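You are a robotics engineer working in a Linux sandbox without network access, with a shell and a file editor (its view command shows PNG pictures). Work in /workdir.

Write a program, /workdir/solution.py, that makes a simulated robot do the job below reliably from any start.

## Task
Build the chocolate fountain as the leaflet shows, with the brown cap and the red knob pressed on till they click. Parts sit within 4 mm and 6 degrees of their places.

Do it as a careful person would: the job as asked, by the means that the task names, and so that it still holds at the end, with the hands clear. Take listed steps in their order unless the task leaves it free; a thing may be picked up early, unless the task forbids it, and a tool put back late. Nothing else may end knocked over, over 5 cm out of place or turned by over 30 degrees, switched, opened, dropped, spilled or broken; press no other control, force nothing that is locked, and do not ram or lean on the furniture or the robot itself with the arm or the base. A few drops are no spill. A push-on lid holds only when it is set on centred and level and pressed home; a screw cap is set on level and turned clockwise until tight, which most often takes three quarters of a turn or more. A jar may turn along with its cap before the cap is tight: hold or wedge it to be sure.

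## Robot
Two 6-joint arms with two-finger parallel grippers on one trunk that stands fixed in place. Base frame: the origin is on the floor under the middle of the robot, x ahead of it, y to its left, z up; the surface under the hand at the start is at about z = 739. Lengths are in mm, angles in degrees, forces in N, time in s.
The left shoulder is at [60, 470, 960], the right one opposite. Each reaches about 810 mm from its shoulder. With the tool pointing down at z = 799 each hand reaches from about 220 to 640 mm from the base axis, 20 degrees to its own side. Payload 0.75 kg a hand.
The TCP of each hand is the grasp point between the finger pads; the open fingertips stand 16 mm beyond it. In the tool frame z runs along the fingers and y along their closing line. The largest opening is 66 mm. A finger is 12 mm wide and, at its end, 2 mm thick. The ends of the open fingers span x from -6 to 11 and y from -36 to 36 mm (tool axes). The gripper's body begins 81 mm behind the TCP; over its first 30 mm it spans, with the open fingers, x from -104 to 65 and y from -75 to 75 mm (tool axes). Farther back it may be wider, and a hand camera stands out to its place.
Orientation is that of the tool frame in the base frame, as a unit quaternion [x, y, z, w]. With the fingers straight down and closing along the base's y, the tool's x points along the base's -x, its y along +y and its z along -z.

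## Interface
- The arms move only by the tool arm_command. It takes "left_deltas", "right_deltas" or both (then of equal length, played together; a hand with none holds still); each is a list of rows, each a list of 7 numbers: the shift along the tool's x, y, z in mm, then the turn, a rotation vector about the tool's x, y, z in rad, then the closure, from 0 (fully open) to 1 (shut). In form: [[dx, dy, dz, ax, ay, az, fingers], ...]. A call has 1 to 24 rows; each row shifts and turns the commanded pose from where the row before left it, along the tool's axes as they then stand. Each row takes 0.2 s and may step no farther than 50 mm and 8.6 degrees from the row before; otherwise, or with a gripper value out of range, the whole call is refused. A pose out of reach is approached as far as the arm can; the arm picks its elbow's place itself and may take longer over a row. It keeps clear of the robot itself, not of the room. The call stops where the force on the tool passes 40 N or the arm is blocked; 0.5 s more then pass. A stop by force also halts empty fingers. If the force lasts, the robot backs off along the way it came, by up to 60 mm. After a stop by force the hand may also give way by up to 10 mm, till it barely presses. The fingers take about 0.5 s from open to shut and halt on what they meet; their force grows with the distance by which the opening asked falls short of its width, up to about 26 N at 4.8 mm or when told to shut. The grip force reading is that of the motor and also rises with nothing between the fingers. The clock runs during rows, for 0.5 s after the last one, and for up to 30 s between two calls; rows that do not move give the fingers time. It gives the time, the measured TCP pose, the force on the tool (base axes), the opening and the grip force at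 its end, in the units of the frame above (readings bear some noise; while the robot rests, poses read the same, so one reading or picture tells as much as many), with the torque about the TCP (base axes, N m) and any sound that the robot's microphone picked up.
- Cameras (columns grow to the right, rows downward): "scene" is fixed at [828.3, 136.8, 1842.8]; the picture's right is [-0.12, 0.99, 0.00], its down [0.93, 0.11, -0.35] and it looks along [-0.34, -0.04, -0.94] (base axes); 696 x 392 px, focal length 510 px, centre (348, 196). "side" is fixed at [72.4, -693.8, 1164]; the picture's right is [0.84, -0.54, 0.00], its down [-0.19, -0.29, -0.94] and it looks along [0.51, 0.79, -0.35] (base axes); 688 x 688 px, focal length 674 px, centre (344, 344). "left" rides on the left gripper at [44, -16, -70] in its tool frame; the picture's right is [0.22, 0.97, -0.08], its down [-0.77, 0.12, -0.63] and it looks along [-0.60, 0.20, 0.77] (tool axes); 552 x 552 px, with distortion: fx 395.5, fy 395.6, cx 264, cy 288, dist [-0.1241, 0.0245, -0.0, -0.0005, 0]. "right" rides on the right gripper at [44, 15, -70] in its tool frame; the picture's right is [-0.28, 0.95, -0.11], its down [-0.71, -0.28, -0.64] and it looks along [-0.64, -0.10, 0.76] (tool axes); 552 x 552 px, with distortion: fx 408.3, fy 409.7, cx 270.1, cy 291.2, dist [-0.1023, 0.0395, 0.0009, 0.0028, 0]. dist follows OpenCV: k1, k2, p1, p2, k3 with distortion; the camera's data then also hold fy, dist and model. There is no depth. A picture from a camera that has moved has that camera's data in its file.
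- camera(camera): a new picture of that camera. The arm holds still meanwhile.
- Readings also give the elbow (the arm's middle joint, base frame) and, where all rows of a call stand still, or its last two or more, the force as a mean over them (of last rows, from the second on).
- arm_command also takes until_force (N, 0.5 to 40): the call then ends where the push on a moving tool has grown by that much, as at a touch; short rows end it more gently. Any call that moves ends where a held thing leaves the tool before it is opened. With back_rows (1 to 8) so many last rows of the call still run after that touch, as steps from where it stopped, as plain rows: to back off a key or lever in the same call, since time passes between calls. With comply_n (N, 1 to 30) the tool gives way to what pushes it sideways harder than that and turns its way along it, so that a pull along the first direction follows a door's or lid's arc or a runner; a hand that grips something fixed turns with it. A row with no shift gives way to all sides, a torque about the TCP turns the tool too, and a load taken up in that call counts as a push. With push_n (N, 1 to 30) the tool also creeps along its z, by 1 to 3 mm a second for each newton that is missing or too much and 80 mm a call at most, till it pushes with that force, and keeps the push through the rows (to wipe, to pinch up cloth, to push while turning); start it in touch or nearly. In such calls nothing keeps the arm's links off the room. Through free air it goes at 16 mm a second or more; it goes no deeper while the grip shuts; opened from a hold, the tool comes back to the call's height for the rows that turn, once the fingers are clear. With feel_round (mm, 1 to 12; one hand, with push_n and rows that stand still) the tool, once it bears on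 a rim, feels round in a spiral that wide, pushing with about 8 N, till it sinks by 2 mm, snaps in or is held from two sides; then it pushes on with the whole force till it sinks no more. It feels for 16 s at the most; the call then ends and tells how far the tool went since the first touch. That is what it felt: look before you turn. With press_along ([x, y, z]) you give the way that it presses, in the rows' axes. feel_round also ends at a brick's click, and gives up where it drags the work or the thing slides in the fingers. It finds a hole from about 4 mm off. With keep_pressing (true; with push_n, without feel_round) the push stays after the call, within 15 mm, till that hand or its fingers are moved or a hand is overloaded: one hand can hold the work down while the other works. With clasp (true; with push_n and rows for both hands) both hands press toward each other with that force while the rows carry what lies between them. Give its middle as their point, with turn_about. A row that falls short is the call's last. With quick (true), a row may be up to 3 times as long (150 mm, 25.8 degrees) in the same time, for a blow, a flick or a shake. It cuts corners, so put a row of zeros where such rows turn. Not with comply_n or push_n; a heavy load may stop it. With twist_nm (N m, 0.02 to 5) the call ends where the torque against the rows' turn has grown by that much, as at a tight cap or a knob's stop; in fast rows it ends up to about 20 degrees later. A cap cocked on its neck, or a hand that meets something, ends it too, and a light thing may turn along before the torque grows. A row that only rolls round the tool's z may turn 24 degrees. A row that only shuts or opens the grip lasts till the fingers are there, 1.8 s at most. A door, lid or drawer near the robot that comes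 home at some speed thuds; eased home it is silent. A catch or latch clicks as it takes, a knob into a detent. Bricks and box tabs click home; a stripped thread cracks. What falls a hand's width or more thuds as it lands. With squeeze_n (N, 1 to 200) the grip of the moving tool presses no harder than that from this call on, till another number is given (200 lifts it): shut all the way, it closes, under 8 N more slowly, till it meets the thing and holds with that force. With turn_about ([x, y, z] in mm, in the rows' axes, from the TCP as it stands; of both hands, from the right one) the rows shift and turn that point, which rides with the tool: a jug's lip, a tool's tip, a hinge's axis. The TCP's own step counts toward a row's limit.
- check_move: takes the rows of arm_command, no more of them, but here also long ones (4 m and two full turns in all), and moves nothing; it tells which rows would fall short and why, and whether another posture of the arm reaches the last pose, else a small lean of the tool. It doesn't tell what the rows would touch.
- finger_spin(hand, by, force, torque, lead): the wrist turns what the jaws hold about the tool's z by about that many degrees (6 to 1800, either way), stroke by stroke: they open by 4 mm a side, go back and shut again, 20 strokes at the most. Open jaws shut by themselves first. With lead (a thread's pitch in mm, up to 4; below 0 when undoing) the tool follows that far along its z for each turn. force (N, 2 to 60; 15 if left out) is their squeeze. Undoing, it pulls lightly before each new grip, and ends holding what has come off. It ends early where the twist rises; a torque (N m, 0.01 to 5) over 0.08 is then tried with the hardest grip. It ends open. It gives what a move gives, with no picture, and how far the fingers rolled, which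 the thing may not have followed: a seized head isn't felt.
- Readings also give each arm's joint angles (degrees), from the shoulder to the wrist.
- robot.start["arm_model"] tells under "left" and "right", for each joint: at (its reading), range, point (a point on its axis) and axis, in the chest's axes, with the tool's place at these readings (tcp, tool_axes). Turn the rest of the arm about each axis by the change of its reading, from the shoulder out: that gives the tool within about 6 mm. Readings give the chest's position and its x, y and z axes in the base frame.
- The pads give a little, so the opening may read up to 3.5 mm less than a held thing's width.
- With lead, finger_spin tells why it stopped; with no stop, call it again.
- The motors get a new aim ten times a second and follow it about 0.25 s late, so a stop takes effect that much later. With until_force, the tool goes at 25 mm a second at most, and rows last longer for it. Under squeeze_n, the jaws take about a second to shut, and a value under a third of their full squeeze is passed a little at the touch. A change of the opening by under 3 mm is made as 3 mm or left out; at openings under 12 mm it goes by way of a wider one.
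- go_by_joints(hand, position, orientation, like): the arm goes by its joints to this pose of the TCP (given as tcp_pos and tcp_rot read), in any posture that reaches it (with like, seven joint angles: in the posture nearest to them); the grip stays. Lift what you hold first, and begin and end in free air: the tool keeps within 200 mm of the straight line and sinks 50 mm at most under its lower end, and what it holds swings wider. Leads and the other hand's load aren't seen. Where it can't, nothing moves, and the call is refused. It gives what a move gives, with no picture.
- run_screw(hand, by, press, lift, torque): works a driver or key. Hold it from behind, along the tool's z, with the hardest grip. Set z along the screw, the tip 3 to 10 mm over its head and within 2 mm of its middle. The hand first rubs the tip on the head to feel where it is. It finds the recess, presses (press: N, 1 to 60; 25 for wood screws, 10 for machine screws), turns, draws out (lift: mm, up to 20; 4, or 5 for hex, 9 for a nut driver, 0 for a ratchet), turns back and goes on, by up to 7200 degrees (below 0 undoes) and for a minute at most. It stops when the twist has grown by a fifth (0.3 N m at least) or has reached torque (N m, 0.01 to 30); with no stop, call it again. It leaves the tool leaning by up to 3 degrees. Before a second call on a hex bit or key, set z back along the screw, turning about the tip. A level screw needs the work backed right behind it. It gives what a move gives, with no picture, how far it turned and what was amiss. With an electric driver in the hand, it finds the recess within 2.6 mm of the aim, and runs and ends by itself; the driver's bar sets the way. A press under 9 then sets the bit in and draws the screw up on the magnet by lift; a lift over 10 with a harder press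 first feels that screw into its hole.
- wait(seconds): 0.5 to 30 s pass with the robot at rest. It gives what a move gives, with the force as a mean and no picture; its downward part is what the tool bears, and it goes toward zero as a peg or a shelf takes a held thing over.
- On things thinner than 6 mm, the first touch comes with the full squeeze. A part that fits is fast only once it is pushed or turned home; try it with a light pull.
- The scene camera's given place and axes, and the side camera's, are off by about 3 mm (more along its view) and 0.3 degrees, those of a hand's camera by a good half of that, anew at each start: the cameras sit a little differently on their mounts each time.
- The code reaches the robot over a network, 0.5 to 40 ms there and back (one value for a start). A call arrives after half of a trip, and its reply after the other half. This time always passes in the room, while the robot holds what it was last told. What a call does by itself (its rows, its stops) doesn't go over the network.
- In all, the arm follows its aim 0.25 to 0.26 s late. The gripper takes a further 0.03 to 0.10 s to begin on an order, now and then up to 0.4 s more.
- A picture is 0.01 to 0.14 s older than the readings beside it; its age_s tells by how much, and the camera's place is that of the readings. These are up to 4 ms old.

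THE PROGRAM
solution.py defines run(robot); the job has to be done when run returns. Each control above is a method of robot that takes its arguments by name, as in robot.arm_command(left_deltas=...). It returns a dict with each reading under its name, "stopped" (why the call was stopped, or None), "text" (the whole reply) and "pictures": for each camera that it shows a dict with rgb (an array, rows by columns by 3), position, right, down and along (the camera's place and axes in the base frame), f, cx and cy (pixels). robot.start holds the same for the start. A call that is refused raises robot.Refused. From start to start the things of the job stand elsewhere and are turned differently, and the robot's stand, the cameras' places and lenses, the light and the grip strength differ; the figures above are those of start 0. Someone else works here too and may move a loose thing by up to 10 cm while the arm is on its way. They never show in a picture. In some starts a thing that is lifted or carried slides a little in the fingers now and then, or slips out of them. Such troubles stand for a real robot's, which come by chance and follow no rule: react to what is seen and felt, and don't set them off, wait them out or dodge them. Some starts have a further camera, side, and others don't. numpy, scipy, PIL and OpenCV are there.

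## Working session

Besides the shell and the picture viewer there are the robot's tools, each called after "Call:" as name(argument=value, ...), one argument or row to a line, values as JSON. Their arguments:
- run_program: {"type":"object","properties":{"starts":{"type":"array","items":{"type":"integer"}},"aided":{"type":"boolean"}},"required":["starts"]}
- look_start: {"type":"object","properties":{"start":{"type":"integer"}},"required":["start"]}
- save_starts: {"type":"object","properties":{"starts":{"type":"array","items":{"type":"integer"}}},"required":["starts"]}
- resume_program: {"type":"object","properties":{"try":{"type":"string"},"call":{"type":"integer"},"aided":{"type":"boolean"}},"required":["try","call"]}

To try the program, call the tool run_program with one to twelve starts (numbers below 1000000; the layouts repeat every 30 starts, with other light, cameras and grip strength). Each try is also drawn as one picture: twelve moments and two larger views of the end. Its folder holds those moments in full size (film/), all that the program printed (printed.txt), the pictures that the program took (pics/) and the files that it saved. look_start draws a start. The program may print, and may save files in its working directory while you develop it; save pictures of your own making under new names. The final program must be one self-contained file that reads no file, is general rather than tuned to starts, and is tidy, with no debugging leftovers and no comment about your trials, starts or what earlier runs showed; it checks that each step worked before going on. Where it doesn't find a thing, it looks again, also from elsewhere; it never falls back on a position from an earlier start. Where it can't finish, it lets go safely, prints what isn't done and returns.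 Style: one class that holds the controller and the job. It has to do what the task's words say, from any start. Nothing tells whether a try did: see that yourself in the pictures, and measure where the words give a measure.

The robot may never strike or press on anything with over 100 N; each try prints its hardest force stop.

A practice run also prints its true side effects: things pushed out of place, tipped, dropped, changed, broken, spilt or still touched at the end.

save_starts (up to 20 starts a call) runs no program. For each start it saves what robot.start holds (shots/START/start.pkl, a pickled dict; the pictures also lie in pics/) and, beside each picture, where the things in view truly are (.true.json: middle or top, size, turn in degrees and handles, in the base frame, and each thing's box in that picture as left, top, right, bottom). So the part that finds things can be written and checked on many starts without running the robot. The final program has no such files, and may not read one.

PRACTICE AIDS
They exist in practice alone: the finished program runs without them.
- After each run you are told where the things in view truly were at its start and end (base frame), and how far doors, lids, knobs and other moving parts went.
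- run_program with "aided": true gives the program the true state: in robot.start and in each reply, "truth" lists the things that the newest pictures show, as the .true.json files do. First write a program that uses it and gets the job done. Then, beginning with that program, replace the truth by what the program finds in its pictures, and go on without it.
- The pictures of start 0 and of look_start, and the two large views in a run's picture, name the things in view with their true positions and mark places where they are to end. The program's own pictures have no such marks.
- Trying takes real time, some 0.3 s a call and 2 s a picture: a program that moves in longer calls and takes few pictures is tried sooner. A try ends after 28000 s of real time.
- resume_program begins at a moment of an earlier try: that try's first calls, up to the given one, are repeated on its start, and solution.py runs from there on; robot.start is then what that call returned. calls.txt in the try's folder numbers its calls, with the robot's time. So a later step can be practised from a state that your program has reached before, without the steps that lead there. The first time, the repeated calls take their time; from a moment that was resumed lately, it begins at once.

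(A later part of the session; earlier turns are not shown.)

```bash
cd /workdir; cat src/a_head.py
```

```text
"""Builds the chocolate fountain with two arms.

The hand cameras find the parts by their outlines. One Kalman filter holds the
poses of all things together with the errors of the arms' readings, and every
picture refines it. Lengths are in mm, angles in degrees, poses are 4 x 4
matrices and twists are (shift, rotation vector in rad).
"""
from contextlib import contextmanager, suppress
from itertools import combinations, product
from types import SimpleNamespace as Record

import cv2
import numpy as np
from numpy.linalg import inv, norm
from scipy.spatial import ConvexHull
from scipy.spatial.transform import Rotation

X, Y, Z = 0, 1, 2
DEG = np.pi / 180


def shift(x=0.0, y=0.0, z=0.0):
    """Pose(s) of a translation."""
    step = np.stack(np.broadcast_arrays(x, y, z), -1)
    pose = np.tile(np.eye(4), step.shape[:-1] + (1, 1))
    pose[..., :3, 3] = step
    return pose


def turn(axis, angle):
    """Pose(s) of a rotation about a coordinate axis."""
    angle = np.asarray(angle) * DEG
    i, j = (axis + 1) % 3, (axis + 2) % 3
    pose = np.tile(np.eye(4), angle.shape + (1, 1))
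    pose[..., i, i] = pose[..., j, j] = np.cos(angle)
    pose[..., j, i] = np.sin(angle)
    pose[..., i, j] = -np.sin(angle)
    return pose


def from_twist(twist):
    pose = shift(*twist[:3])
    pose[:3, :3] = cv2.Rodrigues(np.array(twist[3:6], float))[0]
    return pose


def to_twist(pose):
    return np.r_[pose[:3, 3], Rotation.from_matrix(pose[:3, :3]).as_rotvec()]


def adjoint(pose):
    """Matrix that takes a twist from the pose's own axes to the outer ones."""
    matrix = np.zeros((6, 6))
    matrix[:3, :3] = matrix[3:, 3:] = pose[:3, :3]
    matrix[:3, 3:] = np.cross(pose[:3, 3], pose[:3, :3].T).T
    return matrix


def moved(pose, points):
    return points @ np.swapaxes(pose[..., :3, :3], -1, -2) + pose[..., None, :3, 3]


def unit(vectors):
    return vectors / (norm(vectors, axis=-1, keepdims=True) + 1e-12)


def wrapped(angle):
    return (angle + 180) % 360 - 180


def upright(pose, x, y, z):
    """The pose set level at a place, with its turn about the vertical kept."""
    return shift(x, y, z) @ turn(Z, np.arctan2(pose[Y, X], pose[X, X]) / DEG)


def lathe(*profile, at=(0, 0), solid=True, pitch=0, vague=False):
    """A piece turned about z; its (r, z) profile runs outwards, up and inwards.

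    One that isn't solid is a hole; one with a pitch is a screw's flight within that profile;
    a vague one stands for something of unknown shape.
    """
    profile, at = np.array(profile, float), np.r_[at, 0.0]
    (_, low), (radius, high) = profile.min(0), profile.max(0)
    return Record(profile=profile, at=at, solid=solid, pitch=pitch, vague=vague, field=None,
                  extent=at + [(-radius, -radius, low), (radius, radius, high)])


def bore(radius, low, high):
    """Profile of a hole with chamfered ends, from the top down."""
    return (radius + 1, high), (radius, high - 1), (radius, low + 1), (radius + 1, low)


def ring(inner, outer, height):
    return lathe((inner + 1, 0), (outer, 0), (outer, height), *bore(inner, 0, height))


def tier(rim, low, high):
    return lathe((rim, 0), (low, 6.1), (high, 12.25), (23.5, 18.4), (23.5, 28), *bore(18.7, 15.3, 28), (23.5, 15.3))


def convex(*corners):
    """A convex piece with its face planes and sharp edges."""
    hull = ConvexHull(np.array(corners, float))
    edges = [hull.points[np.delete(hull.simplices[i], k)]
             for (i, k), j in np.ndenumerate(hull.neighbors)
             if i < j and hull.equations[i, :3] @ hull.equations[j, :3] < 0.999]
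    return Record(profile=None, planes=np.unique(hull.equations.round(6), axis=0),
                  edges=np.array(edges), faces=hull.points[hull.simplices], solid=True, vague=False,
                  extent=np.array([hull.min_bound, hull.max_bound]))


def box(xs, ys, zs):
    return convex(*product(xs, ys, zs))


# The arms.
HANDS = ("left", "right")
OTHER = {"left": "right", "right": "left"}
SIDE = {"left": 1, "right": -1}
SHOULDER = {hand: np.array([60.0, 470.0 * SIDE[hand], 960.0]) for hand in HANDS}
UPPER_ARM, FOREARM, WRIST_TO_TCP, ELBOW_OFFSET = 305.85, 300.0, 199.75, 11.23
JOINT_LOW = np.array([-170, -95, 28, -150, 8, -165])
JOINT_HIGH = np.array([170, 69.5, 160, 150, 121, 165])
JOINT_END = np.array([175, 70, 178, 175, 126, 175])
FULL_GAP = 66.0
SAG = 7.0  # the tool comes to rest about this far under its command
PLAY = np.array([0.19, 0.52, 0.22, 0, 0, 0])  # friction holds a joint till its command is this far ahead
STIFFNESS = np.array([5000, 4700, 2700, 1500, 3000, 1500])  # N mm for each degree
LEEWAY = np.r_[0.3, 0.3, 0.7, np.array([0.6, 0.6, 1.2]) * DEG]  # errors of a fine move that weigh alike
STANDOFF = 55.0  # from here an open hand goes straight in, and to here it backs off
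MARGIN = 4.0  # the least room that a working hand keeps round its body
TOUCH, FULL_PUSH = 8.0, 34.0  # upward forces on the tool
RELAY_COST = 5.0  # what setting a part down and taking it anew weighs against strained postures

# The gripper in the tool frame; a finger's y counts outwards from its pad.
FINGER_SILHOUETTE = np.array([(-21.1, 4.87, -40), (-1.29, -0.34, 15.48), (8.62, -0.09, 15.72),
                              (8.11, 2.3, 15.84), (20.17, 24.05, -40)])
FINGER = [
    convex(*product((-2, 9.3), (0, 3), (16,)), (-26, 6, -52), (25, 4, -52), (-26, 28, -52), (24, 30, -52)),
    box((-32, 24), (7, 34), (-72, -43)),
]
PALM = [
    box((-24, 19), (-76, 76), (-100, -72)),
    box((-35, 35), (-36, 36), (-200, -100)),
    convex(*product((-110, -60), (-25, 25), (-140, -92)), *product((-35,), (-25, 25), (-160, -120))),
]
CAMERA_BODY = box((-9, 9), (-9, 9), (-22, -2))
FOREARM_BODY = box((-34, 34), (-34, 34), (-240, 30))
ROBOT_SHELF = box((-200, 175), (-700, 700), (780, 905))

# How far the readings may be off: joints, arm base, camera mount, and a rest
# that changes with the posture.
JOINT_ERROR = np.array([0.8, 0.8, 0.8, 2.5, 2.5, 2.5]) * DEG
FOOT_ERROR = np.r_[4, 4, 4, np.array([0.4, 0.4, 0.1]) * DEG]
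MOUNT_ERROR = np.r_[2, 2, 4, np.full(3, 0.2 * DEG)]
WOBBLE_ERROR = np.r_[np.full(3, 0.35), np.full(3, 0.1 * DEG)]
ARM_ERROR = np.r_[JOINT_ERROR, FOOT_ERROR, MOUNT_ERROR, WOBBLE_ERROR]
JOINTS, FOOT, MOUNT, WOBBLE = (
    {hand: slice(24 * i + k, 24 * i + k + 6) for i, hand in enumerate(HANDS)} for k in (0, 6, 12, 18))
TABLE, SCALE, FIRST_THING = 48, 49, 50

# The things at their nominal size, each standing on z = 0.
HUB, PIN, RECESS = (-45.86, 0.0), (81.35, -38.5), (81.33, 32.75)
SHAPES = {
    "base": [
        lathe((65.3, 22.35), (65.3, 57.2), (61.5, 61.3), (14.35, 61.3), (14.35, 85.8),
              (12.04, 88.5), (7.07, 88.5), (4.5, 78), (0, 78), at=HUB),
        lathe((3.6, 22.35), (3.6, 30.9), (2.5, 32.2), (0, 32.2), at=PIN),
        lathe((21.55, 22.35), (21.54, 22.35), (21.54, 9.4), (0, 9.4), at=RECESS, solid=False),
        box((-118, 118), (-72.2, 72.2), (2, 22.35)),
    ],
    "basin": [lathe((15.13, 0), (56.3, 0), (75, 11.5), (82.6, 32.4), (79.7, 32.4), (72.7, 13.5),
                    (55.3, 3.1), (15.13, 3.1), (15.13, 0))],
    "seal": [ring(15, 24.06, 9.55)],
    "tube": [lathe((15, 0), (25.8, 0), (25.8, 5), (17.9, 5), (17.9, 128.4), (16.5, 131.2), (14.9, 131.2), (15, 0))],
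    "long spacer": [ring(18.7, 23.5, 32.8)],
    "short spacer": [ring(18.7, 23.5, 24.05)],
    "large tier": [tier(63.5, 56.9, 50.6)],
    "medium tier": [tier(50.9, 45.5, 40.4)],
    "small tier": [tier(39.4, 35.15, 31.1)],
    "crown": [lathe((19.8, 0), (23.65, 0), (23.65, 9), (27.95, 25), (24.9, 25), *bore(18.8, 0, 11.3))],
    "auger": [lathe((0, 0), (3.87, 0), (3.87, 166.8), (2.7, 168.6), (0, 168.6)),
              lathe((0, 14), (13.1, 14), (13.1, 120), (0, 120), pitch=18.05)],
    "auger tip": [lathe((3.87, 110), (3.87, 166.8), (2.7, 168.6), (0, 168.6))],
    "guide": [lathe((4.5, 0), (12.8, 0), (12.8, 5.65), (17.5, 5.65), (17.5, 8.4), (9.1, 8.4),
                    (9.1, 28.9), (4.5, 28.9), (4.5, 0))],
    "cap": [lathe((4, 0), (10.45, 0), (10.45, 15.9), (6.75, 20.25), (0, 20.25))],
    "cup": [lathe((0, 0), (20, 0), (20, 67.4), (17, 67.4), (17, 3), (0, 3))],
    "knob": [lathe((4, 0), (15.3, 0), (15.3, 14.5), (13.6, 16.45), (0, 16.45))],
    "block": [box((-33.7, 33.7), (-33.7, 33.7), (0, 57.1)),
              lathe((14.31, 57.1), (14.3, 57.1), (14.3, 6), (0, 6), solid=False)],
}


def looks(*circles, bright=(0.35, 9), red=(0, 1.35), yaws=(), centre=(0, 0), slides=(0,)):
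    """What gives a thing away: its level circles (r, z), with slides squares, and its colour against the table's."""
    return Record(circles=circles, colour=np.array([bright, red]), yaws=yaws, centre=centre, slides=slides)


GRID_CORNER, GRID_SHAPE = np.array([150.0, -700.0]), (390, 740)  # the table in cells of 2 mm
LOOKS = {
    "base": looks((65.3, 57.2), (61.5, 61.3), (13, 87), (82.6, 94.2), yaws=range(0, 360, 5), centre=HUB),
    "basin": looks((82.6, 32.4), (79.7, 32.4), (15.13, 3.1)),
    "large tier": looks((63.3, 0), (23.55, 28), (19.6, 28)),
    "tube": looks((25.9, 4.8), (17.9, 131), (15, 131)),
    "cup": looks((20, 0), (20, 67.4), (17, 67.4)),
    "seal": looks((24.06, 9.7), (15.1, 9.7), (24.06, 0), red=(1.7, 9)),
    "knob": looks((15.3, 0), (15.3, 14.5), (13.6, 16.45), red=(1.7, 9)),
    "block": looks((33.7, 57.1), (33.7, 0), red=(1.05, 2), yaws=range(0, 90, 6), slides=range(-28, 29, 4)),
    "medium tier": looks((50.8, 0), (23.55, 28), (19.6, 28)),
    "small tier": looks((39.3, 0), (23.55, 28), (19.6, 28)),
    "long spacer": looks((23.5, 32.8), (19, 32.8), (23.5, 0), bright=(0, 0.62)),
    "short spacer": looks((23.5, 24.05), (19, 24.05), (23.5, 0), bright=(0, 0.62)),
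    "guide": looks((17.5, 8.4), (9.1, 28.9), (4.5, 28.9), bright=(0.95, 9)),
    "cap": looks((10.45, 0), (10.45, 15.9), (6.75, 20.25), bright=(0, 0.65), red=(1.2, 2.4)),
    "crown": looks((27.9, 25), (24.9, 25), (19.2, 9.9), (23.8, 0)),
}

# Where each hand looks over the table from: x, y on its own side, and the tool's outward tilt.
SURVEY = [(220, 330, 0), (220, 140, 0), (350, 130, 0), (470, 170, 12), (360, 320, 0),
          (500, 350, 12), (500, 530, 12), (370, 520, 0), (230, 510, 0)]
SURVEY_HEIGHT, PARKED = 1010.0, (260, 440, 0)
CLUTTER_HEIGHT = 110.0  # things that are not of this job are taken to be so tall
OFF_THE_MAP = shift(z=-2000)


def step(kind, width, grip, seat, host="tube", mouth=131.2, *, pad=8.0, floor=0.0, wall=None, lead=0.0, hover=22.0,
         depth=7.0, drop=0.0, at=HUB, click=False):
    """One step of the leaflet.

    The part is taken where it is `width` wide, at its height `grip` but not below `floor`, by the
    pads' point at tool z `pad`; with `wall` (radius, lean) it is pinched there. Its foot is carried
    to `hover` over the `host`, its height `lead` meets that one's height `mouth`, and its foot ends at the
    base's point `at` and height `seat`. It is threaded once it is `depth` past the mouth, and may slide the
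    last `drop` by itself.
    """
    return Record(**locals())


STEPS = [
    step("basin", 3, 24, 61.8, "base", 88.5, wall=(77.5, 19.5), drop=3),
    step("seal", 9, 6, 65.3, "base", 88.5, wall=(19.5, 0), pad=14, floor=2, depth=3, drop=28),
    step("tube", 35.8, 95, 75, "base", 88.5, pad=4),
    step("long spacer", 47, 25, 80, pad=10, drop=50),
    step("large tier", 47, 25, 97.5, pad=12, floor=17.5, lead=15.3, drop=35),
    step("short spacer", 47, 15, 125.4, drop=20),
    step("medium tier", 47, 25, 134.3, pad=12, floor=17.5, lead=15.3, drop=10),
    step("short spacer", 47, 15, 162.4, drop=10),
    step("small tier", 47, 25, 171.6, pad=12, floor=17.5, lead=15.3, drop=3),
    step("crown", 55.9, 23, 199.5, pad=6, depth=4),
    step("auger", 7.7, 158, 76, lead=14, drop=20),
    step("guide", 18.2, 22, 200.6, "auger", 168.6, pad=11, drop=28),
    step("cap", 20.9, 12, 234.2, "auger", 168.6, pad=11, depth=3, click=True),
    step("cup", 40, 55, 9.4, "base", 22.35, at=RECESS, drop=6),
    step("knob", 30.6, 10, 23, "base", 32.2, at=PIN, pad=11, depth=3, click=True),
]
SPINDLE = step("base", 28.7, 77, 0, floor=68)  # how the base is held to slide it
DRIFT = step("short spacer", 47, 17, 74.85, "seal", 9.55, hover=12, depth=-1, click=True)  # presses the seal home


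class Thing(Record):
    """A thing in the room, told from others by identity."""

    __eq__, __ne__, __hash__ = object.__eq__, object.__ne__, object.__hash__


class Failed(Exception):
    """The job can't be finished."""


class Stuck(Exception):
    """A step has gone wrong, and may be begun anew."""


class NoWay(Stuck):
    """An arm doesn't get to its goal."""
```

```bash
cd /workdir; cat src/d_plan.py
```

```text
    # ------------------------------------------------------- reach and clearance

    @staticmethod
    def invert(hand, poses):
        """Joint angles for poses of the tool."""
        x, y, z = np.moveaxis(poses[..., :3, 3] - WRIST_TO_TCP * poses[..., :3, Z] - SHOULDER[hand], -1, 0)
        bend = np.arccos(np.clip((x * x + y * y + z * z - UPPER_ARM ** 2 - FOREARM ** 2)
                                 / (2 * UPPER_ARM * FOREARM), -1, 1))
        lean = np.arctan2(np.hypot(x, y), z) - np.arctan2(FOREARM * np.sin(bend), UPPER_ARM + FOREARM * np.cos(bend))
        waist, lean, bend = np.arctan2(y, x) / DEG, lean / DEG, bend / DEG
        rest = turn(Y, -lean - bend) @ turn(Z, -waist) @ poses
        roll = np.arctan2(rest[..., Y, Z], rest[..., X, Z]) / DEG
        rest = turn(Z, -roll) @ rest
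        pitch = np.arctan2(rest[..., X, Z], rest[..., Z, Z]) / DEG
        spin = np.arctan2(rest[..., Y, X], rest[..., Y, Y]) / DEG
        return np.stack([waist, lean - ELBOW_OFFSET, bend + ELBOW_OFFSET, roll, pitch, spin], -1)

    def solve(self, hand, poses):
        """Joint readings that put the tool at the true poses."""
        return self.invert(hand, inv(self.foot_error(hand)) @ poses) - self.state[JOINTS[hand]] / DEG

    @staticmethod
    def strain(q):
        """Cost of postures near the joints' limits; infinite beyond them."""
        room = np.minimum(q - JOINT_LOW, JOINT_HIGH - q) / (10, 8, 30, 60, 16, 15)
        cost = np.clip(1 - room, 0, 1) ** 2 @ (1, 1, 3, 1, 2, 1)
        return np.where((room > 0).all(-1), cost + (q[..., 3] / 130) ** 2 + (q[..., 5] / 300) ** 2, np.inf)

    @staticmethod
    def piece_distance(piece, points):
        if piece.profile is None:
            return (points @ piece.planes[:, :3].T + piece.planes[:, 3]).max(-1)
        if piece.field is None:
            section = piece.profile if piece.profile[-1, 0] else np.vstack([piece.profile, piece.profile[0] * (0, 1)])
            image = np.ones((560, 300), np.uint8)
            cv2.fillPoly(image, [np.rint(2 * section + (0, 100)).astype(np.int32)], 0)
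            piece.field = cv2.distanceTransform(image, cv2.DIST_L2, 5) / 2
        x, y, z = np.moveaxis(points - piece.at, -1, 0)
        rows, columns = np.clip(2 * z + 100.5, 0, 559), np.minimum(2 * np.sqrt(x * x + y * y) + 0.5, 299)
        return piece.field[rows.astype(int), columns.astype(int)]

    def distance(self, thing, points):
        """Distance from a thing of points in its own frame; right up to 45 mm."""
        return self.scale * np.min([self.piece_distance(piece, points / self.scale)
                                    for piece in thing.pieces if piece.solid], axis=0)

    @staticmethod
    def skin(piece, spacing):
        """Points spread over a piece's surface."""
        if not hasattr(piece, "skin"):
            if piece.profile is None:
                shares = np.array([(a, b, 30 - a - b) for a in range(31) for b in range(31 - a)]) / 30
                corners, points = piece.faces.reshape(-1, 3), (shares @ piece.faces).reshape(-1, 3)
                points = np.vstack([np.linspace(*np.swapaxes(piece.edges, 0, 1), 30).reshape(-1, 3), points])
            else:
                section = np.linspace(piece.profile[:-1], piece.profile[1:], 12).reshape(-1, 2)
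                points = np.swapaxes(moved(turn(Z, np.arange(0, 360, 6)), np.insert(section, 1, 0, 1)), 0, 1)
                corners, points = np.empty((0, 3)), points.reshape(-1, 3) + piece.at
            kept = np.unique(np.rint(points / spacing), axis=0, return_index=True)[1]
            piece.skin = np.vstack([np.unique(corners, axis=0), points[kept]])
        return piece.skin

    def held(self, hand):
        return next((thing for thing in self.things if thing.carrier == hand), None)

    def arm_pieces(self, hand, frames, gap):
        """The arm from its elbow on, as (piece, poses); the fingers come first."""
        tool = frames[-1]
        pieces = [(piece, tool @ finger) for piece in FINGER for finger in self.finger_poses(gap)]
        return pieces + [(piece, tool) for piece in PALM] + [
            (CAMERA_BODY, tool @ self.mounts[hand]), (FOREARM_BODY, frames[3])]

    def clearance(self, hand, q, gap, skip=None, close=False, other=None):
        """Least distance, up to 40, of the arm and its load from all else, for rows q of joint angles.

        With close, the hand is at work: its fingertips may come nearer, and what is vague doesn't bar it.
        The other arm counts in the postures given as other, by default in its present one.
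        """
        frames = self.true_chain(hand, q)
        bodies = [(self.skin(piece, 5 if i < 2 else 14), poses)
                  for i, (piece, poses) in enumerate(self.arm_pieces(hand, frames, gap))]
        load = self.held(hand)
        if load and load is not skip:
            bodies += [(self.skin(piece, 8) * self.scale, frames[-1] @ load.local) for piece in load.pieces]
        solids = [(ROBOT_SHELF, np.eye(4))]
        solids += [(piece, self.pose(thing) @ np.diag([self.scale] * 3 + [1])) for thing in self.things
                   if thing is not skip and thing is not load for piece in thing.pieces if piece.solid]
        for posture in [self.joints(OTHER[hand])] if other is None else other:
            solids += self.arm_pieces(OTHER[hand], self.true_chain(OTHER[hand], posture), FULL_GAP)
        least = np.full(len(q), 40.0)
        middles = [(points.min(0) + points.max(0)) / 2 for points, _ in bodies]
        radii = np.array([norm(points - middle, axis=1).max() for (points, _), middle in zip(bodies, middles)])
        middles = np.array([moved(poses, middle[None])[:, 0] for (_, poses), middle in zip(bodies, middles)])
        for i, (points, poses) in enumerate(bodies):
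            above = (poses[:, Z, :3] @ points.T).min(1) + poses[:, Z, 3] - self.table
            least = np.minimum(least, np.where(close & (i < 2) & (above > 0), 40, above))
        for piece, pose in solids:
            inverse = inv(pose)
            local = moved(inverse, middles.reshape(-1, 3)).reshape(middles.shape)
            gaps = norm(local - np.clip(local, *piece.extent), axis=-1) - radii[:, None]
            for i in np.flatnonzero((gaps < least).any(1)):
                (points, poses), near = bodies[i], (gaps[i] < least) & (least > 0)
                if near.any():
                    apart = self.piece_distance(piece, moved(inverse @ poses[near], points)).min(1)
                    if close and (piece.vague or i < 2):
                        apart = MARGIN + (2.5 + apart / 2 if piece.vague else 4 * apart - 1)
                    least[near] = np.minimum(least[near], apart)
        return least

    def overhead(self, hand, x, y, tilt, height=SURVEY_HEIGHT):
        """Joints for the tool high over the table, y counting to the hand's own side."""
        heading = np.arctan2(y * SIDE[hand] - SHOULDER[hand][Y], x - SHOULDER[hand][X]) / DEG / 2
        return self.solve(hand, shift(x, y * SIDE[hand], height) @ turn(Z, heading) @ turn(Y, 180 - tilt))

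    def route(self, hand, goal, gap):
        """Joint angles, closely spaced, on a free way to the goal, and the distance gone at each."""
        start, ways = self.joints(hand), []
        detours = product(((0.5,), (0,), (1,), (0, 1), (0.25, 0.75), (0, 0.5, 1)), (0, 35, 80, 150, 240), (0, 60, 150))
        for shares, up, back in [((), 0, 0), *detours]:
            stops = [start + share * (goal - start) for share in shares]
            stops = [self.solve(hand, shift(-back * np.cos(q[0] * DEG), -back * np.sin(q[0] * DEG), up)
                                @ self.true_chain(hand, q)[-1]) for q in stops]
            stops = np.array([start, *np.clip(np.reshape(stops, (-1, 6)), JOINT_LOW, JOINT_HIGH), goal])
            lengths = norm(np.diff(stops, axis=0) * (9, 9, 7, 3.5, 4, 3), axis=1) + 1e-3
            ways.append((np.r_[0, np.cumsum(lengths)], stops))
        best = (-np.inf,)
        for gone, stops in sorted(ways, key=lambda way: way[0][-1]):
            along = np.linspace(0, gone[-1], int(gone[-1] / 14) + 3)
            path = np.transpose([np.interp(along, gone, angles) for angles in stops.T])
            room = self.clearance(hand, path, gap)
            wanted = np.minimum(28, np.minimum(room[0] + 0.15 * along, room[-1] + 0.15 * along[::-1]))
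            best = max(best, (((room + 1) / np.maximum(wanted, 1)).min(), path, along), key=lambda way: way[0])
            if best[0] >= 1:
                break
        if best[0] < 0.4:
            raise NoWay(f"no free way for the {hand} hand")
        return best[1:]

    def grips(self, part):
        """Poses of the tool in the part's frame to hold it by, and what each costs."""
        entry = part.step
        radius, lean = entry.wall or (0, 0)
        ways = product(range(-40, 41, 10), (-1, 1)) if entry.wall else product(np.arange(-60, 96, 7.5), (0,))
        tilts, sides = np.array(list(ways)).T
        grips = (shift(y=sides * radius * self.scale) @ turn(X, -sides * lean) @ turn(Y, 180 - tilts)
                 @ shift(-3.5, 0, -entry.pad))
        lowest = moved(grips, FINGER_SILHOUETTE[1:3])[..., Z].min(1)
        heights = np.maximum(entry.grip * self.scale, entry.floor * self.scale + 1.5 - lowest)
        return shift(z=heights) @ grips, (tilts / 30 if entry.wall else (tilts - 15) / 45) ** 2

    def stances(self, hand, part, grips, pose, rise, drop, gap, press=False):
        """For each grip, the cheapest way to have the part at the pose or up to `drop` over it.

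        The hand must be able to move it up from there to `rise`, and to back off with open fingers.
        To press, the joints need room for a command that lies well below.
        """
        headings = np.arange(-180, 180, 3)
        heights = [z for z in (0, 3, 6, 10, 15, 20, 28, 35, 50) if z <= drop]
        heights = np.r_[heights, np.linspace(heights[-1], rise, int((rise - heights[-1]) / 30) + 2)[1:]]
        tools = shift(z=heights) @ (pose @ turn(Z, headings) @ grips[:, None]).reshape(-1, 1, 4, 4)

        def costs_at(poses, wanted):
            q = self.solve(hand, poses)
            costs = np.where(wanted, self.strain(q), np.inf)
            costs[np.isinf(costs[:, -1])] = np.inf
            able = np.isfinite(costs)
            room = self.clearance(hand, q[able], gap, part, close=True, other=())
            costs[able] += np.where(room < MARGIN, np.inf, 26 * np.clip(1 - (room - MARGIN) / 18, 0, 1) ** 4)
            return costs

        tried = np.isfinite(self.strain(self.solve(hand, tools[:, -1])))
        tried &= np.cumsum(tried) % (1 + tried.sum() // 250) == 0
        column = np.maximum.accumulate(costs_at(tools, tried[:, None])[:, ::-1], axis=1)[:, ::-1]
        column += np.where(heights <= drop, heights / 20, np.inf)
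        level, rows = column.argmin(1), np.arange(len(column))
        tools, costs = tools[rows, level], column[rows, level]
        costs += 0.3 * costs_at(tools[:, None] @ shift(z=[-20, -STANDOFF]), np.isfinite(costs)[:, None]).max(1)
        costs += press * np.minimum(self.strain(self.solve(hand, shift(z=-20) @ tools)) / 4, 5)
        best = costs.reshape(len(grips), -1).argmin(1) + np.arange(len(grips)) * len(headings)
        return [Record(hand=hand, grip=grip, cost=costs[i], tool=tools[i], drop=heights[level[i]],
                       heading=headings[i % len(headings)], rise=rise, gap=gap) for grip, i in zip(grips, best)]

    def take_stances(self, hand, part, grips, pose):
        site, rise = part.step, 75 if part.kind == "auger" else 35
        if norm(pose[:2, 3] - self.seat(site)[:2]) < 10:
            rise = self.entry(site)[Z] + site.hover + site.lead * self.scale - pose[Z, 3]
        return self.stances(hand, part, grips, pose, rise, 0, min(FULL_GAP, site.width + 26))

    def put_stances(self, hand, part, grips):
        site, gap = part.step, min(FULL_GAP, part.step.width + 14)
        rise = self.entry(site)[Z] + site.hover + site.lead * self.scale - self.seat(site)[Z]
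        pose = shift(z=-2 * site.click) @ shift(*self.seat(site))
        return self.stances(hand, part, grips, pose, rise + 2 * site.click, site.drop, gap, site.click)

    def seat(self, site):
        """Where the part's foot is to end."""
        return moved(self.pose(self.thing("base")), np.array([[*site.at, site.seat]]) * self.scale)[0]

    def entry(self, site):
        """Where the part's foot is as it meets its host."""
        mouth = np.array([[*(site.at if site.host == "base" else (0, 0)), site.mouth]])
        return moved(self.pose(self.thing(site.host)), mouth * self.scale)[0] - (0, 0, site.lead * self.scale)

    def free_spots(self, part):
        """Poses to stand the part at with room round it, those in easy reach of both hands first.

        Only between the places where parts have stood is there sure to be a table.
        """
        if part.kind == "auger":
            return self.pose(self.thing("block")) @ shift(z=[6])
        spots = np.array(list(product(range(250, 651, 20), range(-500, 501, 20), (self.table,))))
        spots = spots[(spots[:, :2] @ self.table_sides[:, :2].T + self.table_sides[:, 2]).max(1) < -0.65 * part.radius]
        disc = turn(Z, np.arange(0, 360, 20))[:, None, :3, X] * np.linspace(0, part.radius + 14, 6)[:, None]
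        for thing, pose in [(thing, self.pose(thing)) for thing in self.things if thing is not part] + self.reserved:
            points = moved(inv(pose), spots[:, None] + disc.reshape(-1, 3) + (0, 0, 8))
            spots = spots[self.distance(thing, points).min(1) > 10]
        return shift(*spots[np.argsort(norm((spots[:, :2] - (330, 0)) * (1, 0.7), axis=1))].T)

    @contextmanager
    def supposing(self, moves):
        """For planning, has the things stand at other poses for a while; moves are (thing, pose)."""
        before = [(thing, thing.carrier, thing.local) for thing, _ in moves]
        for thing, pose in moves:
            thing.carrier, thing.local = None, shift(z=-self.table) @ pose
        try:
            yield
        finally:
            for thing, carrier, local in before:
                thing.carrier, thing.local = carrier, local

    def built_up_to(self, part, wanted=True):
        earlier = self.parts[:self.parts.index(part) * wanted]
        return self.supposing([(other, shift(*self.seat(other.step))) for other in earlier])

    def plan(self, part, early=False):
        """The cheapest way to get the part to its site: its cost, the stance to take it in and perhaps a spot.

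        On a spot the part waits to be taken anew. One that is taken early, before its turn, needs one.
        """
        grips, costs = self.grips(part)

        def cheapest(takes, puts):
            return min(((cost + take.cost + put.cost, take) for cost, take, put in zip(np.tile(costs, 2), takes, puts)),
                       key=lambda option: option[0])

        def at(pose):
            return [stance for hand in HANDS for stance in self.take_stances(hand, part, grips, pose)]

        takes = at(self.pose(part))
        with self.built_up_to(part, early):
            puts = [stance for hand in HANDS for stance in self.put_stances(hand, part, grips)]
        best = (np.inf, None, None) if early else (*cheapest(takes, puts), None)
        least = RELAY_COST + min(take.cost for take in takes) + min(put.cost for put in puts)
        for count, spot in enumerate(self.free_spots(part)[:120:3]):
            if best[0] <= least + 1 + count / 2:
                break
            first, take = cheapest(takes, at(spot))
            with self.built_up_to(part, early):
                second = cheapest(at(spot), puts)[0] if np.isfinite(first) else 0
            best = min(best, (RELAY_COST + first + second, take, spot), key=lambda option: option[0])
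        return best

    def forecast(self, part):
        """What the part's step will cost if it is left where it is till its turn."""
        with self.built_up_to(part):
            return self.plan(part)[0]

    def burden(self, parts):
        """The least cost of these parts' steps."""
        total = 0.0
        for part in parts:
            if np.isfinite(total):
                later = self.forecast(part)
                total += later if later < RELAY_COST else min(later, self.plan(part, early=True)[0])
        return total

    def in_the_way(self, place):
        """The things on the table that the base or its basin would touch at this place."""
        base, basin = self.thing("base"), self.thing("basin")
        bodies = (base, place), (basin, place @ shift(*HUB, basin.step.seat))
        return [thing for thing in self.things if thing is not base and thing.carrier is None and any(
            self.distance(body, moved(inv(pose) @ self.pose(thing), self.skin(thing.pieces[0], 8))).min() < 13
            for body, pose in bodies)]

    def drag_stance(self, way):
        """How to hold the base by its spindle to slide it that way. An arm is strong enough only along its length."""
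        base, stances = self.thing("base"), []
        (grips, costs), skews = self.grips(base), np.add.outer((-90, 90), range(-45, 46, 15)).ravel()
        tools = shift(*self.seat(SPINDLE)) @ turn(Z, np.arctan2(way[Y], way[X]) / DEG + skews) @ grips[:, None]
        tools = tools.reshape(-1, 4, 4)
        for hand in HANDS:
            along = unit(self.seat(SPINDLE)[:2] - SHOULDER[hand][:2]) @ unit(way[:2])
            total = np.add.outer(2 * costs, 3 * np.cos(skews * DEG) ** 2).ravel()
            total += 20 * (1 - along ** 2) if abs(along) > 0.87 else np.inf
            for q in self.solve(hand, np.array([tools, tools @ shift(z=-STANDOFF), shift(*way) @ tools])):
                room = self.clearance(hand, q, 56, base, close=True, other=())
                total += np.where(room > MARGIN + 6, self.strain(q) / 2, np.inf)
            stances.append(Record(hand=hand, tool=tools[total.argmin()], cost=total.min(), gap=56, rise=0))
        return min(stances, key=lambda stance: stance.cost)

    def arrange(self):
        """Orders the two parts of the last step, and gives a place for the base at which all sites are in reach."""
        base, best = self.thing("base"), (np.inf, self.parts, None)
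        orders = self.parts, self.parts[:-2] + self.parts[:-3:-1]
        hemmed = [part for part in self.parts[:-2] if part.carrier is not base and self.burden([part]) > 12]
        hemmed += self.parts[-2:]
        for (way, toll), bearing in [((0, 0), 0), *product(((42, 12), (65, 24)), range(0, 360, 20))]:
            place = shift(*turn(Z, bearing)[:3, X] * way) @ self.pose(base)
            if way and best[0] > toll + 5:
                toll += self.drag_stance(turn(Z, bearing)[:3, X] * way).cost
                self.reserved = [(base, place)]
                toll += sum(2 + thing.radius / 20 if thing in self.parts and len(self.free_spots(thing)) > 2 else np.inf
                            for thing in self.in_the_way(place))
                self.reserved = []
            for swapped, self.parts in enumerate(orders):
                if best[0] > toll + 3 * swapped + 5:
                    with self.supposing([(base, place)]):
                        option = toll + 3 * swapped + self.burden(hemmed), self.parts, place if way else None
                    best = min(best, option, key=lambda option: option[0])
        _, self.parts, place = best
        return place

    def viewpoints(self, hand, targets, across=None, other=None):
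        """Joints from which the hand's camera shows the target points, the best first.

        With across, a direction, it prefers to look square to that.
        """
        middle, mount = targets.mean(0), self.mounts[hand]
        heading, tilt, distance = np.array(list(product(range(-120, 121, 15), range(-10, 51, 10),
                                                        (165, 200, 250, 320, 400)))).T
        sight = unit(mount[:3, Z] - 0.22 * mount[:3, Y])
        tools = (shift(*middle) @ turn(Z, heading) @ turn(Y, 180 - tilt)
                 @ shift(*-(mount[:3, 3] + distance[:, None] * sight).T))
        q = self.solve(hand, tools)
        costs = 0.4 * self.strain(q) + distance / 120 + ((tilt - 15) / 20) ** 2
        if across is not None:
            costs += 2 * (unit((tools[:, :3, :3] @ sight)[:, :2]) @ unit(across[:2])) ** 2
        able = np.flatnonzero(np.isfinite(costs))
        able = able[self.clearance(hand, q[able], FULL_GAP, other=other) > 28]
        able = able[np.argsort(costs[able])[:30]]
        for i in able:
            view = Record(camera=hand, reading=self.reading, pose=tools[i] @ mount)
            costs[i] -= 5 * self.unhidden(moved(inv(view.pose), targets), self.screens(view)).mean()
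        return q[able[np.argsort(costs[able])]]
```

```bash
cd /workdir; cat dev/wrap.py; cat dev/lg.py; cat dev/res.sh; cat dev/ed.py
```

```text
import sys,pickle,os,time,traceback,re
sys.path.insert(0,'/workdir/dev')
import job
from job import *
from off import overlay,NAME
np.set_printoptions(suppress=True,precision=1,linewidth=220)
LOG=None
def log(*a):
    global LOG
    if LOG is None: LOG=open('log.txt','w')
    print(' '.join(map(str,a)).replace('\n',' ')[:420],file=LOG,flush=True)
class Proxy:
    def __init__(s,r,n=0): s.r=r; s.n=n; s.start=r.start; s.Refused=r.Refused; s.truth={}; s.note(r.start)
    def note(s,o):
        if o.get('truth'):
            s.truth=o['truth']; K=s.__dict__.setdefault('known',{})
            for t in s.truth:
                old=K.setdefault(t['name'],[]); c=np.array(t['centre'])
                if len(old)>=1+(t['name']=='short spacer') and min(norm(c-x) for x in old)>4 and NAME.get(t['name'],t['name'])!=s.__dict__.get('busy'): log('  MOVED',t['name'],min(old,key=lambda x:norm(c-x)),c,t['tilt'])
                if not old or min(norm(c-x) for x in old)>1: old.append(c)
    def __getattr__(s,name):
        f=getattr(s.r,name)
        def g(**k):
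            o=f(**k); s.n+=1; s.note(o)
            if name=='camera': p=o['pictures'][k['camera']]; s.pic=(k['camera'],dict(p,rgb=cv2.imencode('.png',np.asarray(p['rgb'],np.uint8))[1]))
            if name=='arm_command':
                h='left' if 'left_deltas' in k else 'right'; rows=k[h+'_deltas']
                ex=[l for l in o['text'].split('\n') if l.strip() and not re.match(r'(t|left_.*|right_.*|chest .*|stops so far|.* joints allow.*):',l)]
                log('   #%d t%.0f %s %dr'%(s.n,o['t'],h[0],len(rows)),np.array(o[h+'_tcp_pos']),'F',np.array(o[h+'_force']),'gap',o[h+'_finger_gap'],o[h+'_grip_force'],{a:b for a,b in k.items() if 'deltas' not in a} or '',o['stopped'] or '',' '.join(ex)[:200])
            return o
        return g
class Logged(FountainJob):
    def study(s,view,things):
        M=super().study(view,things)
        if s.parts and not getattr(s,'mute',0):
            n=s.robot.n
            log('   #%d look %s:'%(n,view.camera[0]),'; '.join('%s %s'%(t.kind,'-' if m is None else '%s%.2f sh%.2f sp%.0f su%.0f %s %s'%('' if m.good else 'BAD ',m.score,m.share,m.spread,m.surprise,m.twist[:3],np.degrees(m.twist[3:5]))) for t,m in zip(things,M)))
            os.makedirs('ov',exist_ok=True); cv2.imwrite('ov/%03d.jpg'%n,overlay(s,view,1.5,things,False),[1,90])
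            s.dump('ov/%03d.pkl'%n,light=True)
        return M
    def dump(s,f,light=False):
        d=dict(s.__dict__); d.pop('robot'); d['reading']={k:v for k,v in s.reading.items() if k!='pictures'}; d['truth']=s.robot.truth
        if light: d['pic']=s.robot.pic
        class P(pickle.Pickler):
            def persistent_id(_,o):
                if type(o) is list:
                    for k,v in SHAPES.items():
                        if o is v: return k
        P(open(f,'wb')).dump(d)
    def load(s,f):
        class U(pickle.Unpickler):
            def persistent_load(_,k): return SHAPES[k]
        s.__dict__.update(U(open(f,'rb')).load())
    def build(s,first,last=99):
        for part in s.parts[first:last]:
            if part.carrier in HANDS:
                try: s.put(part); continue
                except Stuck: pass
            s.persist(s.install,part)
        for h in HANDS: s.park(h)
    def tell(s,part):
        T=s.robot.truth or []
        B=[t for t in T if t['name']=='fountain base']
        if B: s.robot.base=B[0]
        if not T: return
        b=s.robot.base; F=shift(*b['centre'][:2],b['foot_top_z'][0])@turn(Z,b['yaw']); at=np.r_[part.step.at,0]*s.scale
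        P=s.pose(part); h=part.height*s.scale/2; est=(P@shift(z=h))[:3,3]-moved(s.pose(s.thing('base')),at[None])[0]-(0,0,h)
        C=[(np.array(t['centre'])-moved(F,at[None])[0]-(0,0,h),t) for t in T if NAME.get(t['name'],t['name'])==part.kind]
        if C:
            d,t=min(C,key=lambda c:norm(c[0]-est))
            log('  TRUE',part.kind,d/s.scale,'tilt',t['tilt'],'yaw',round((t['yaw']-b['yaw'])%36),'est',est/s.scale,'tilt %.1f'%np.degrees(np.arccos(min(1,P[2,2]))))
def traced(name,ck=False,tell=False):
    f=getattr(FountainJob,name,None)
    if f is None: return
    def show(a):
        if isinstance(a,Record) and hasattr(a,'camera'): return 'view'
        if isinstance(a,Record): return a.kind if hasattr(a,'kind') else ' '.join('%s=%s'%(k,show(v)) for k,v in vars(a).items() if np.ndim(v)==0)+(' tilt=%.0f'%np.degrees(np.arctan2(a.grip[0,2],-a.grip[2,2])) if hasattr(a,'grip') else '')
        if isinstance(a,np.ndarray): return str(a[:3,3]) if a.shape==(4,4) else str(a) if a.size<8 else '..'
        if isinstance(a,(tuple,list)): return '('+', '.join(map(show,a[:5]))+')'
        return '%.2f'%a if isinstance(a,float) else str(a)
    def g(s,*a,**k):
        if name!='aim': log(('' if ck else '  ')+name.upper(),'@%d'%s.robot.n,*map(show,a),*['%s=%s'%(x,show(y)) for x,y in k.items()])
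        if ck: os.makedirs('ck',exist_ok=True); s.dump('ck/%d.pkl'%s.robot.n)
        if name=='likeliest': s.mute=1
        if name in ('close_on','put'): s.robot.busy=a[-1].kind
        if name in ('locate','take'): s.robot.busy=None
        try: r=f(s,*a,**k); s.mute=0
        except Stuck as e: log('  STUCK in',name,e); raise
        if name=='aim': log('    aim',r[0][:2],np.degrees(r[1]),'over entry %.1f seat %.1f'%(r[3]-s.entry(a[1])[2],r[3]-s.seat(a[1])[2]))
        elif r is not None and (name,r is True)!=('reach',True): log('  ->',name,show(r))
        if name=='likeliest':
            for i,v in enumerate(a[2][::-1]): cv2.imwrite('ov/%03d.jpg'%(s.robot.n-i),overlay(s,v,1.5,[a[0]],False),[1,90])
        if tell: s.tell(a[0])
        return r
    setattr(Logged,name,g)
for n in 'take put'.split(): traced(n,True,True)
for n in 'install locate make_room draw_base set_down drift press_seal'.split(): traced(n,True)
for n in 'travel reach sink thread approach aim plan close_on jiggle likeliest tamp press lose inspect'.split(): traced(n)
traced('seated',tell=True)
def go(robot,body=None,ck=None):
    j=Logged(Proxy(robot,int(os.path.basename(ck)[:-4]) if ck else 0))
    if ck: j.load(ck); [t.__dict__.setdefault("lost",False) for t in j.things]; j.reading=robot.start if 'left_tcp_pos' in robot.start else j.reading
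    try: body(j) if body else j.run()
    except Exception as e: log(repr(e) if isinstance(e,Stuck) else traceback.format_exc()); print(traceback.format_exc().split("\n")[-2])
    if j.robot.truth and j.parts:
        T=[]
        for c in robot.start['pictures'] or ['scene']: T+=robot.camera(camera=c)['truth']
        b=[t for t in T if t['name']=='fountain base'][0]; F=shift(*b['centre'][:2],b['foot_top_z'][0])@turn(Z,b['yaw']); R=[]; un=[]
        for p in j.parts:
            c=moved(F,np.array([[*p.step.at,p.step.seat+p.height/2]])*j.scale)[0]
            C=[(round(norm(t['centre']-c),1),t['tilt'],p.kind) for t in T if NAME.get(t['name'],t['name'])==p.kind]
            R.append(min(C)) if C else un.append(p.kind)
        print('CHECK off %.1f %s %s'%max(R),'tilt %.1f %s %s'%max(R,key=lambda r:r[1]),'unseen',*un,'clicks',j.clicks)
    log('END calls',j.robot.n,'t',j.reading['t']); j.dump('end.pkl')
import sys,re
"""compact log: lg.py run [from call] [to call]"""
import glob
f=glob.glob('/workdir/runs/*%s/log.txt'%sys.argv[1].replace(':','_start'))[0]
a=int(sys.argv[2]) if len(sys.argv)>2 else 42; b=int(sys.argv[3]) if len(sys.argv)>3 else 1e9
n=0; out=''; F=''
for l in open(f):
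    m=re.search(r'[#@](\d+)',l)
    if m: n=int(m.group(1))
    if n<a or n>b: continue
    l=re.sub(r' +',' ',l.strip()).replace('[ ','[').replace(' ]',']')
    m=re.match(r'aim \[(.*?)\] \[(.*?)\] over entry (\S+) seat (\S+)',l)
    if m: out+=' (%s|%s%s)'%(m.group(3),m.group(1).replace(' ',','),F); F=''; continue
    m=re.match(r'#\d+ t\d+ \w \d+r \[.*?\] F \[(.*?)\] gap (\S+) (\S+)(.*)',l)
    if m:
        fz=float(m.group(1).split()[2]); F=' F%.0f'%fz if fz>4 else ''
        if m.group(4).strip(): out+=' <#%d gap %s %s %s>'%(n,m.group(2),m.group(3),m.group(4).strip()[:110])
        continue
    if re.match(r'-> (reach|watch|sink|thread|approach) True|THREAD|APPROACH|REACH|TRAVEL|WATCH|SINK|PLAN|-> plan|TRUE hub|LIKELIEST|SEATED',l): continue
    if l.startswith('JIGGLE'): out+=' J'; continue
    if l.startswith('->'): out+=' '+l; continue
    if ' look ' in l:
        l=re.sub(r'base [-\d][^;]*(; |$)','',l); l=re.sub(r' sh\S+','',l).replace(' look ',' ')
        l=re.sub(r' sp[012] su[0-4] \[-?0\.[0-3]? -?0\.[0-3]? -?0\.[0-3]?\] \[-?0\.[0-4]? -?0\.[0-4]?\]','',l)
        if '-v' not in sys.argv: l=re.sub(r' sp\d+ su[0-9] \[.*?\] \[.*?\]','',l); out+=' '+l; continue
    out+='\n'+l
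print(out)
#!/bin/bash
# res.sh RUN CALL STEP : solution.py that goes on from a plan checkpoint
cd /workdir; dev/mk.sh
cat > solution.py <<F
import sys; sys.path.insert(0,'/workdir/dev')
from wrap import *
def run(robot): go(robot,lambda j: j.build($3),'/workdir/runs/$1/ck/$2.pkl')
F
import glob
def rep(a,b,n=1):
    hit=0
    for f in glob.glob('/workdir/src/*.py'):
        s=open(f).read(); hit+=s.count(a)
    assert hit==n or (n==0 and hit),(hit,a)
    for f in glob.glob('/workdir/src/*.py'):
        s=open(f).read(); open(f,'w').write(s.replace(a,b))
def method(name,new):
    """replaces a method (with its decorator) by the new text"""
    import re
    for f in glob.glob('/workdir/src/*.py'):
        s=open(f).read(); m=re.search(r'(    @\w+\n)?    def %s\(.*?\n(?=\n    def |\n    @|\n    # --|\n\ndef |\Z)'%name,s,re.S)
        if m:
            open(f,'w').write(s[:m.start()]+new.lstrip('\n')+s[m.end()+(not new):]); return
    raise KeyError(name)
```

```bash
cd /workdir; grep -n "drift\|press_seal\|Failed\|Stopped" runs/035_start22/log.txt | cut -c1-160 | head -20; wc -l runs/035_start22/log.txt
```

```text
468:  STUCK in drift it hasn't pressed the seal home
489 runs/035_start22/log.txt
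```

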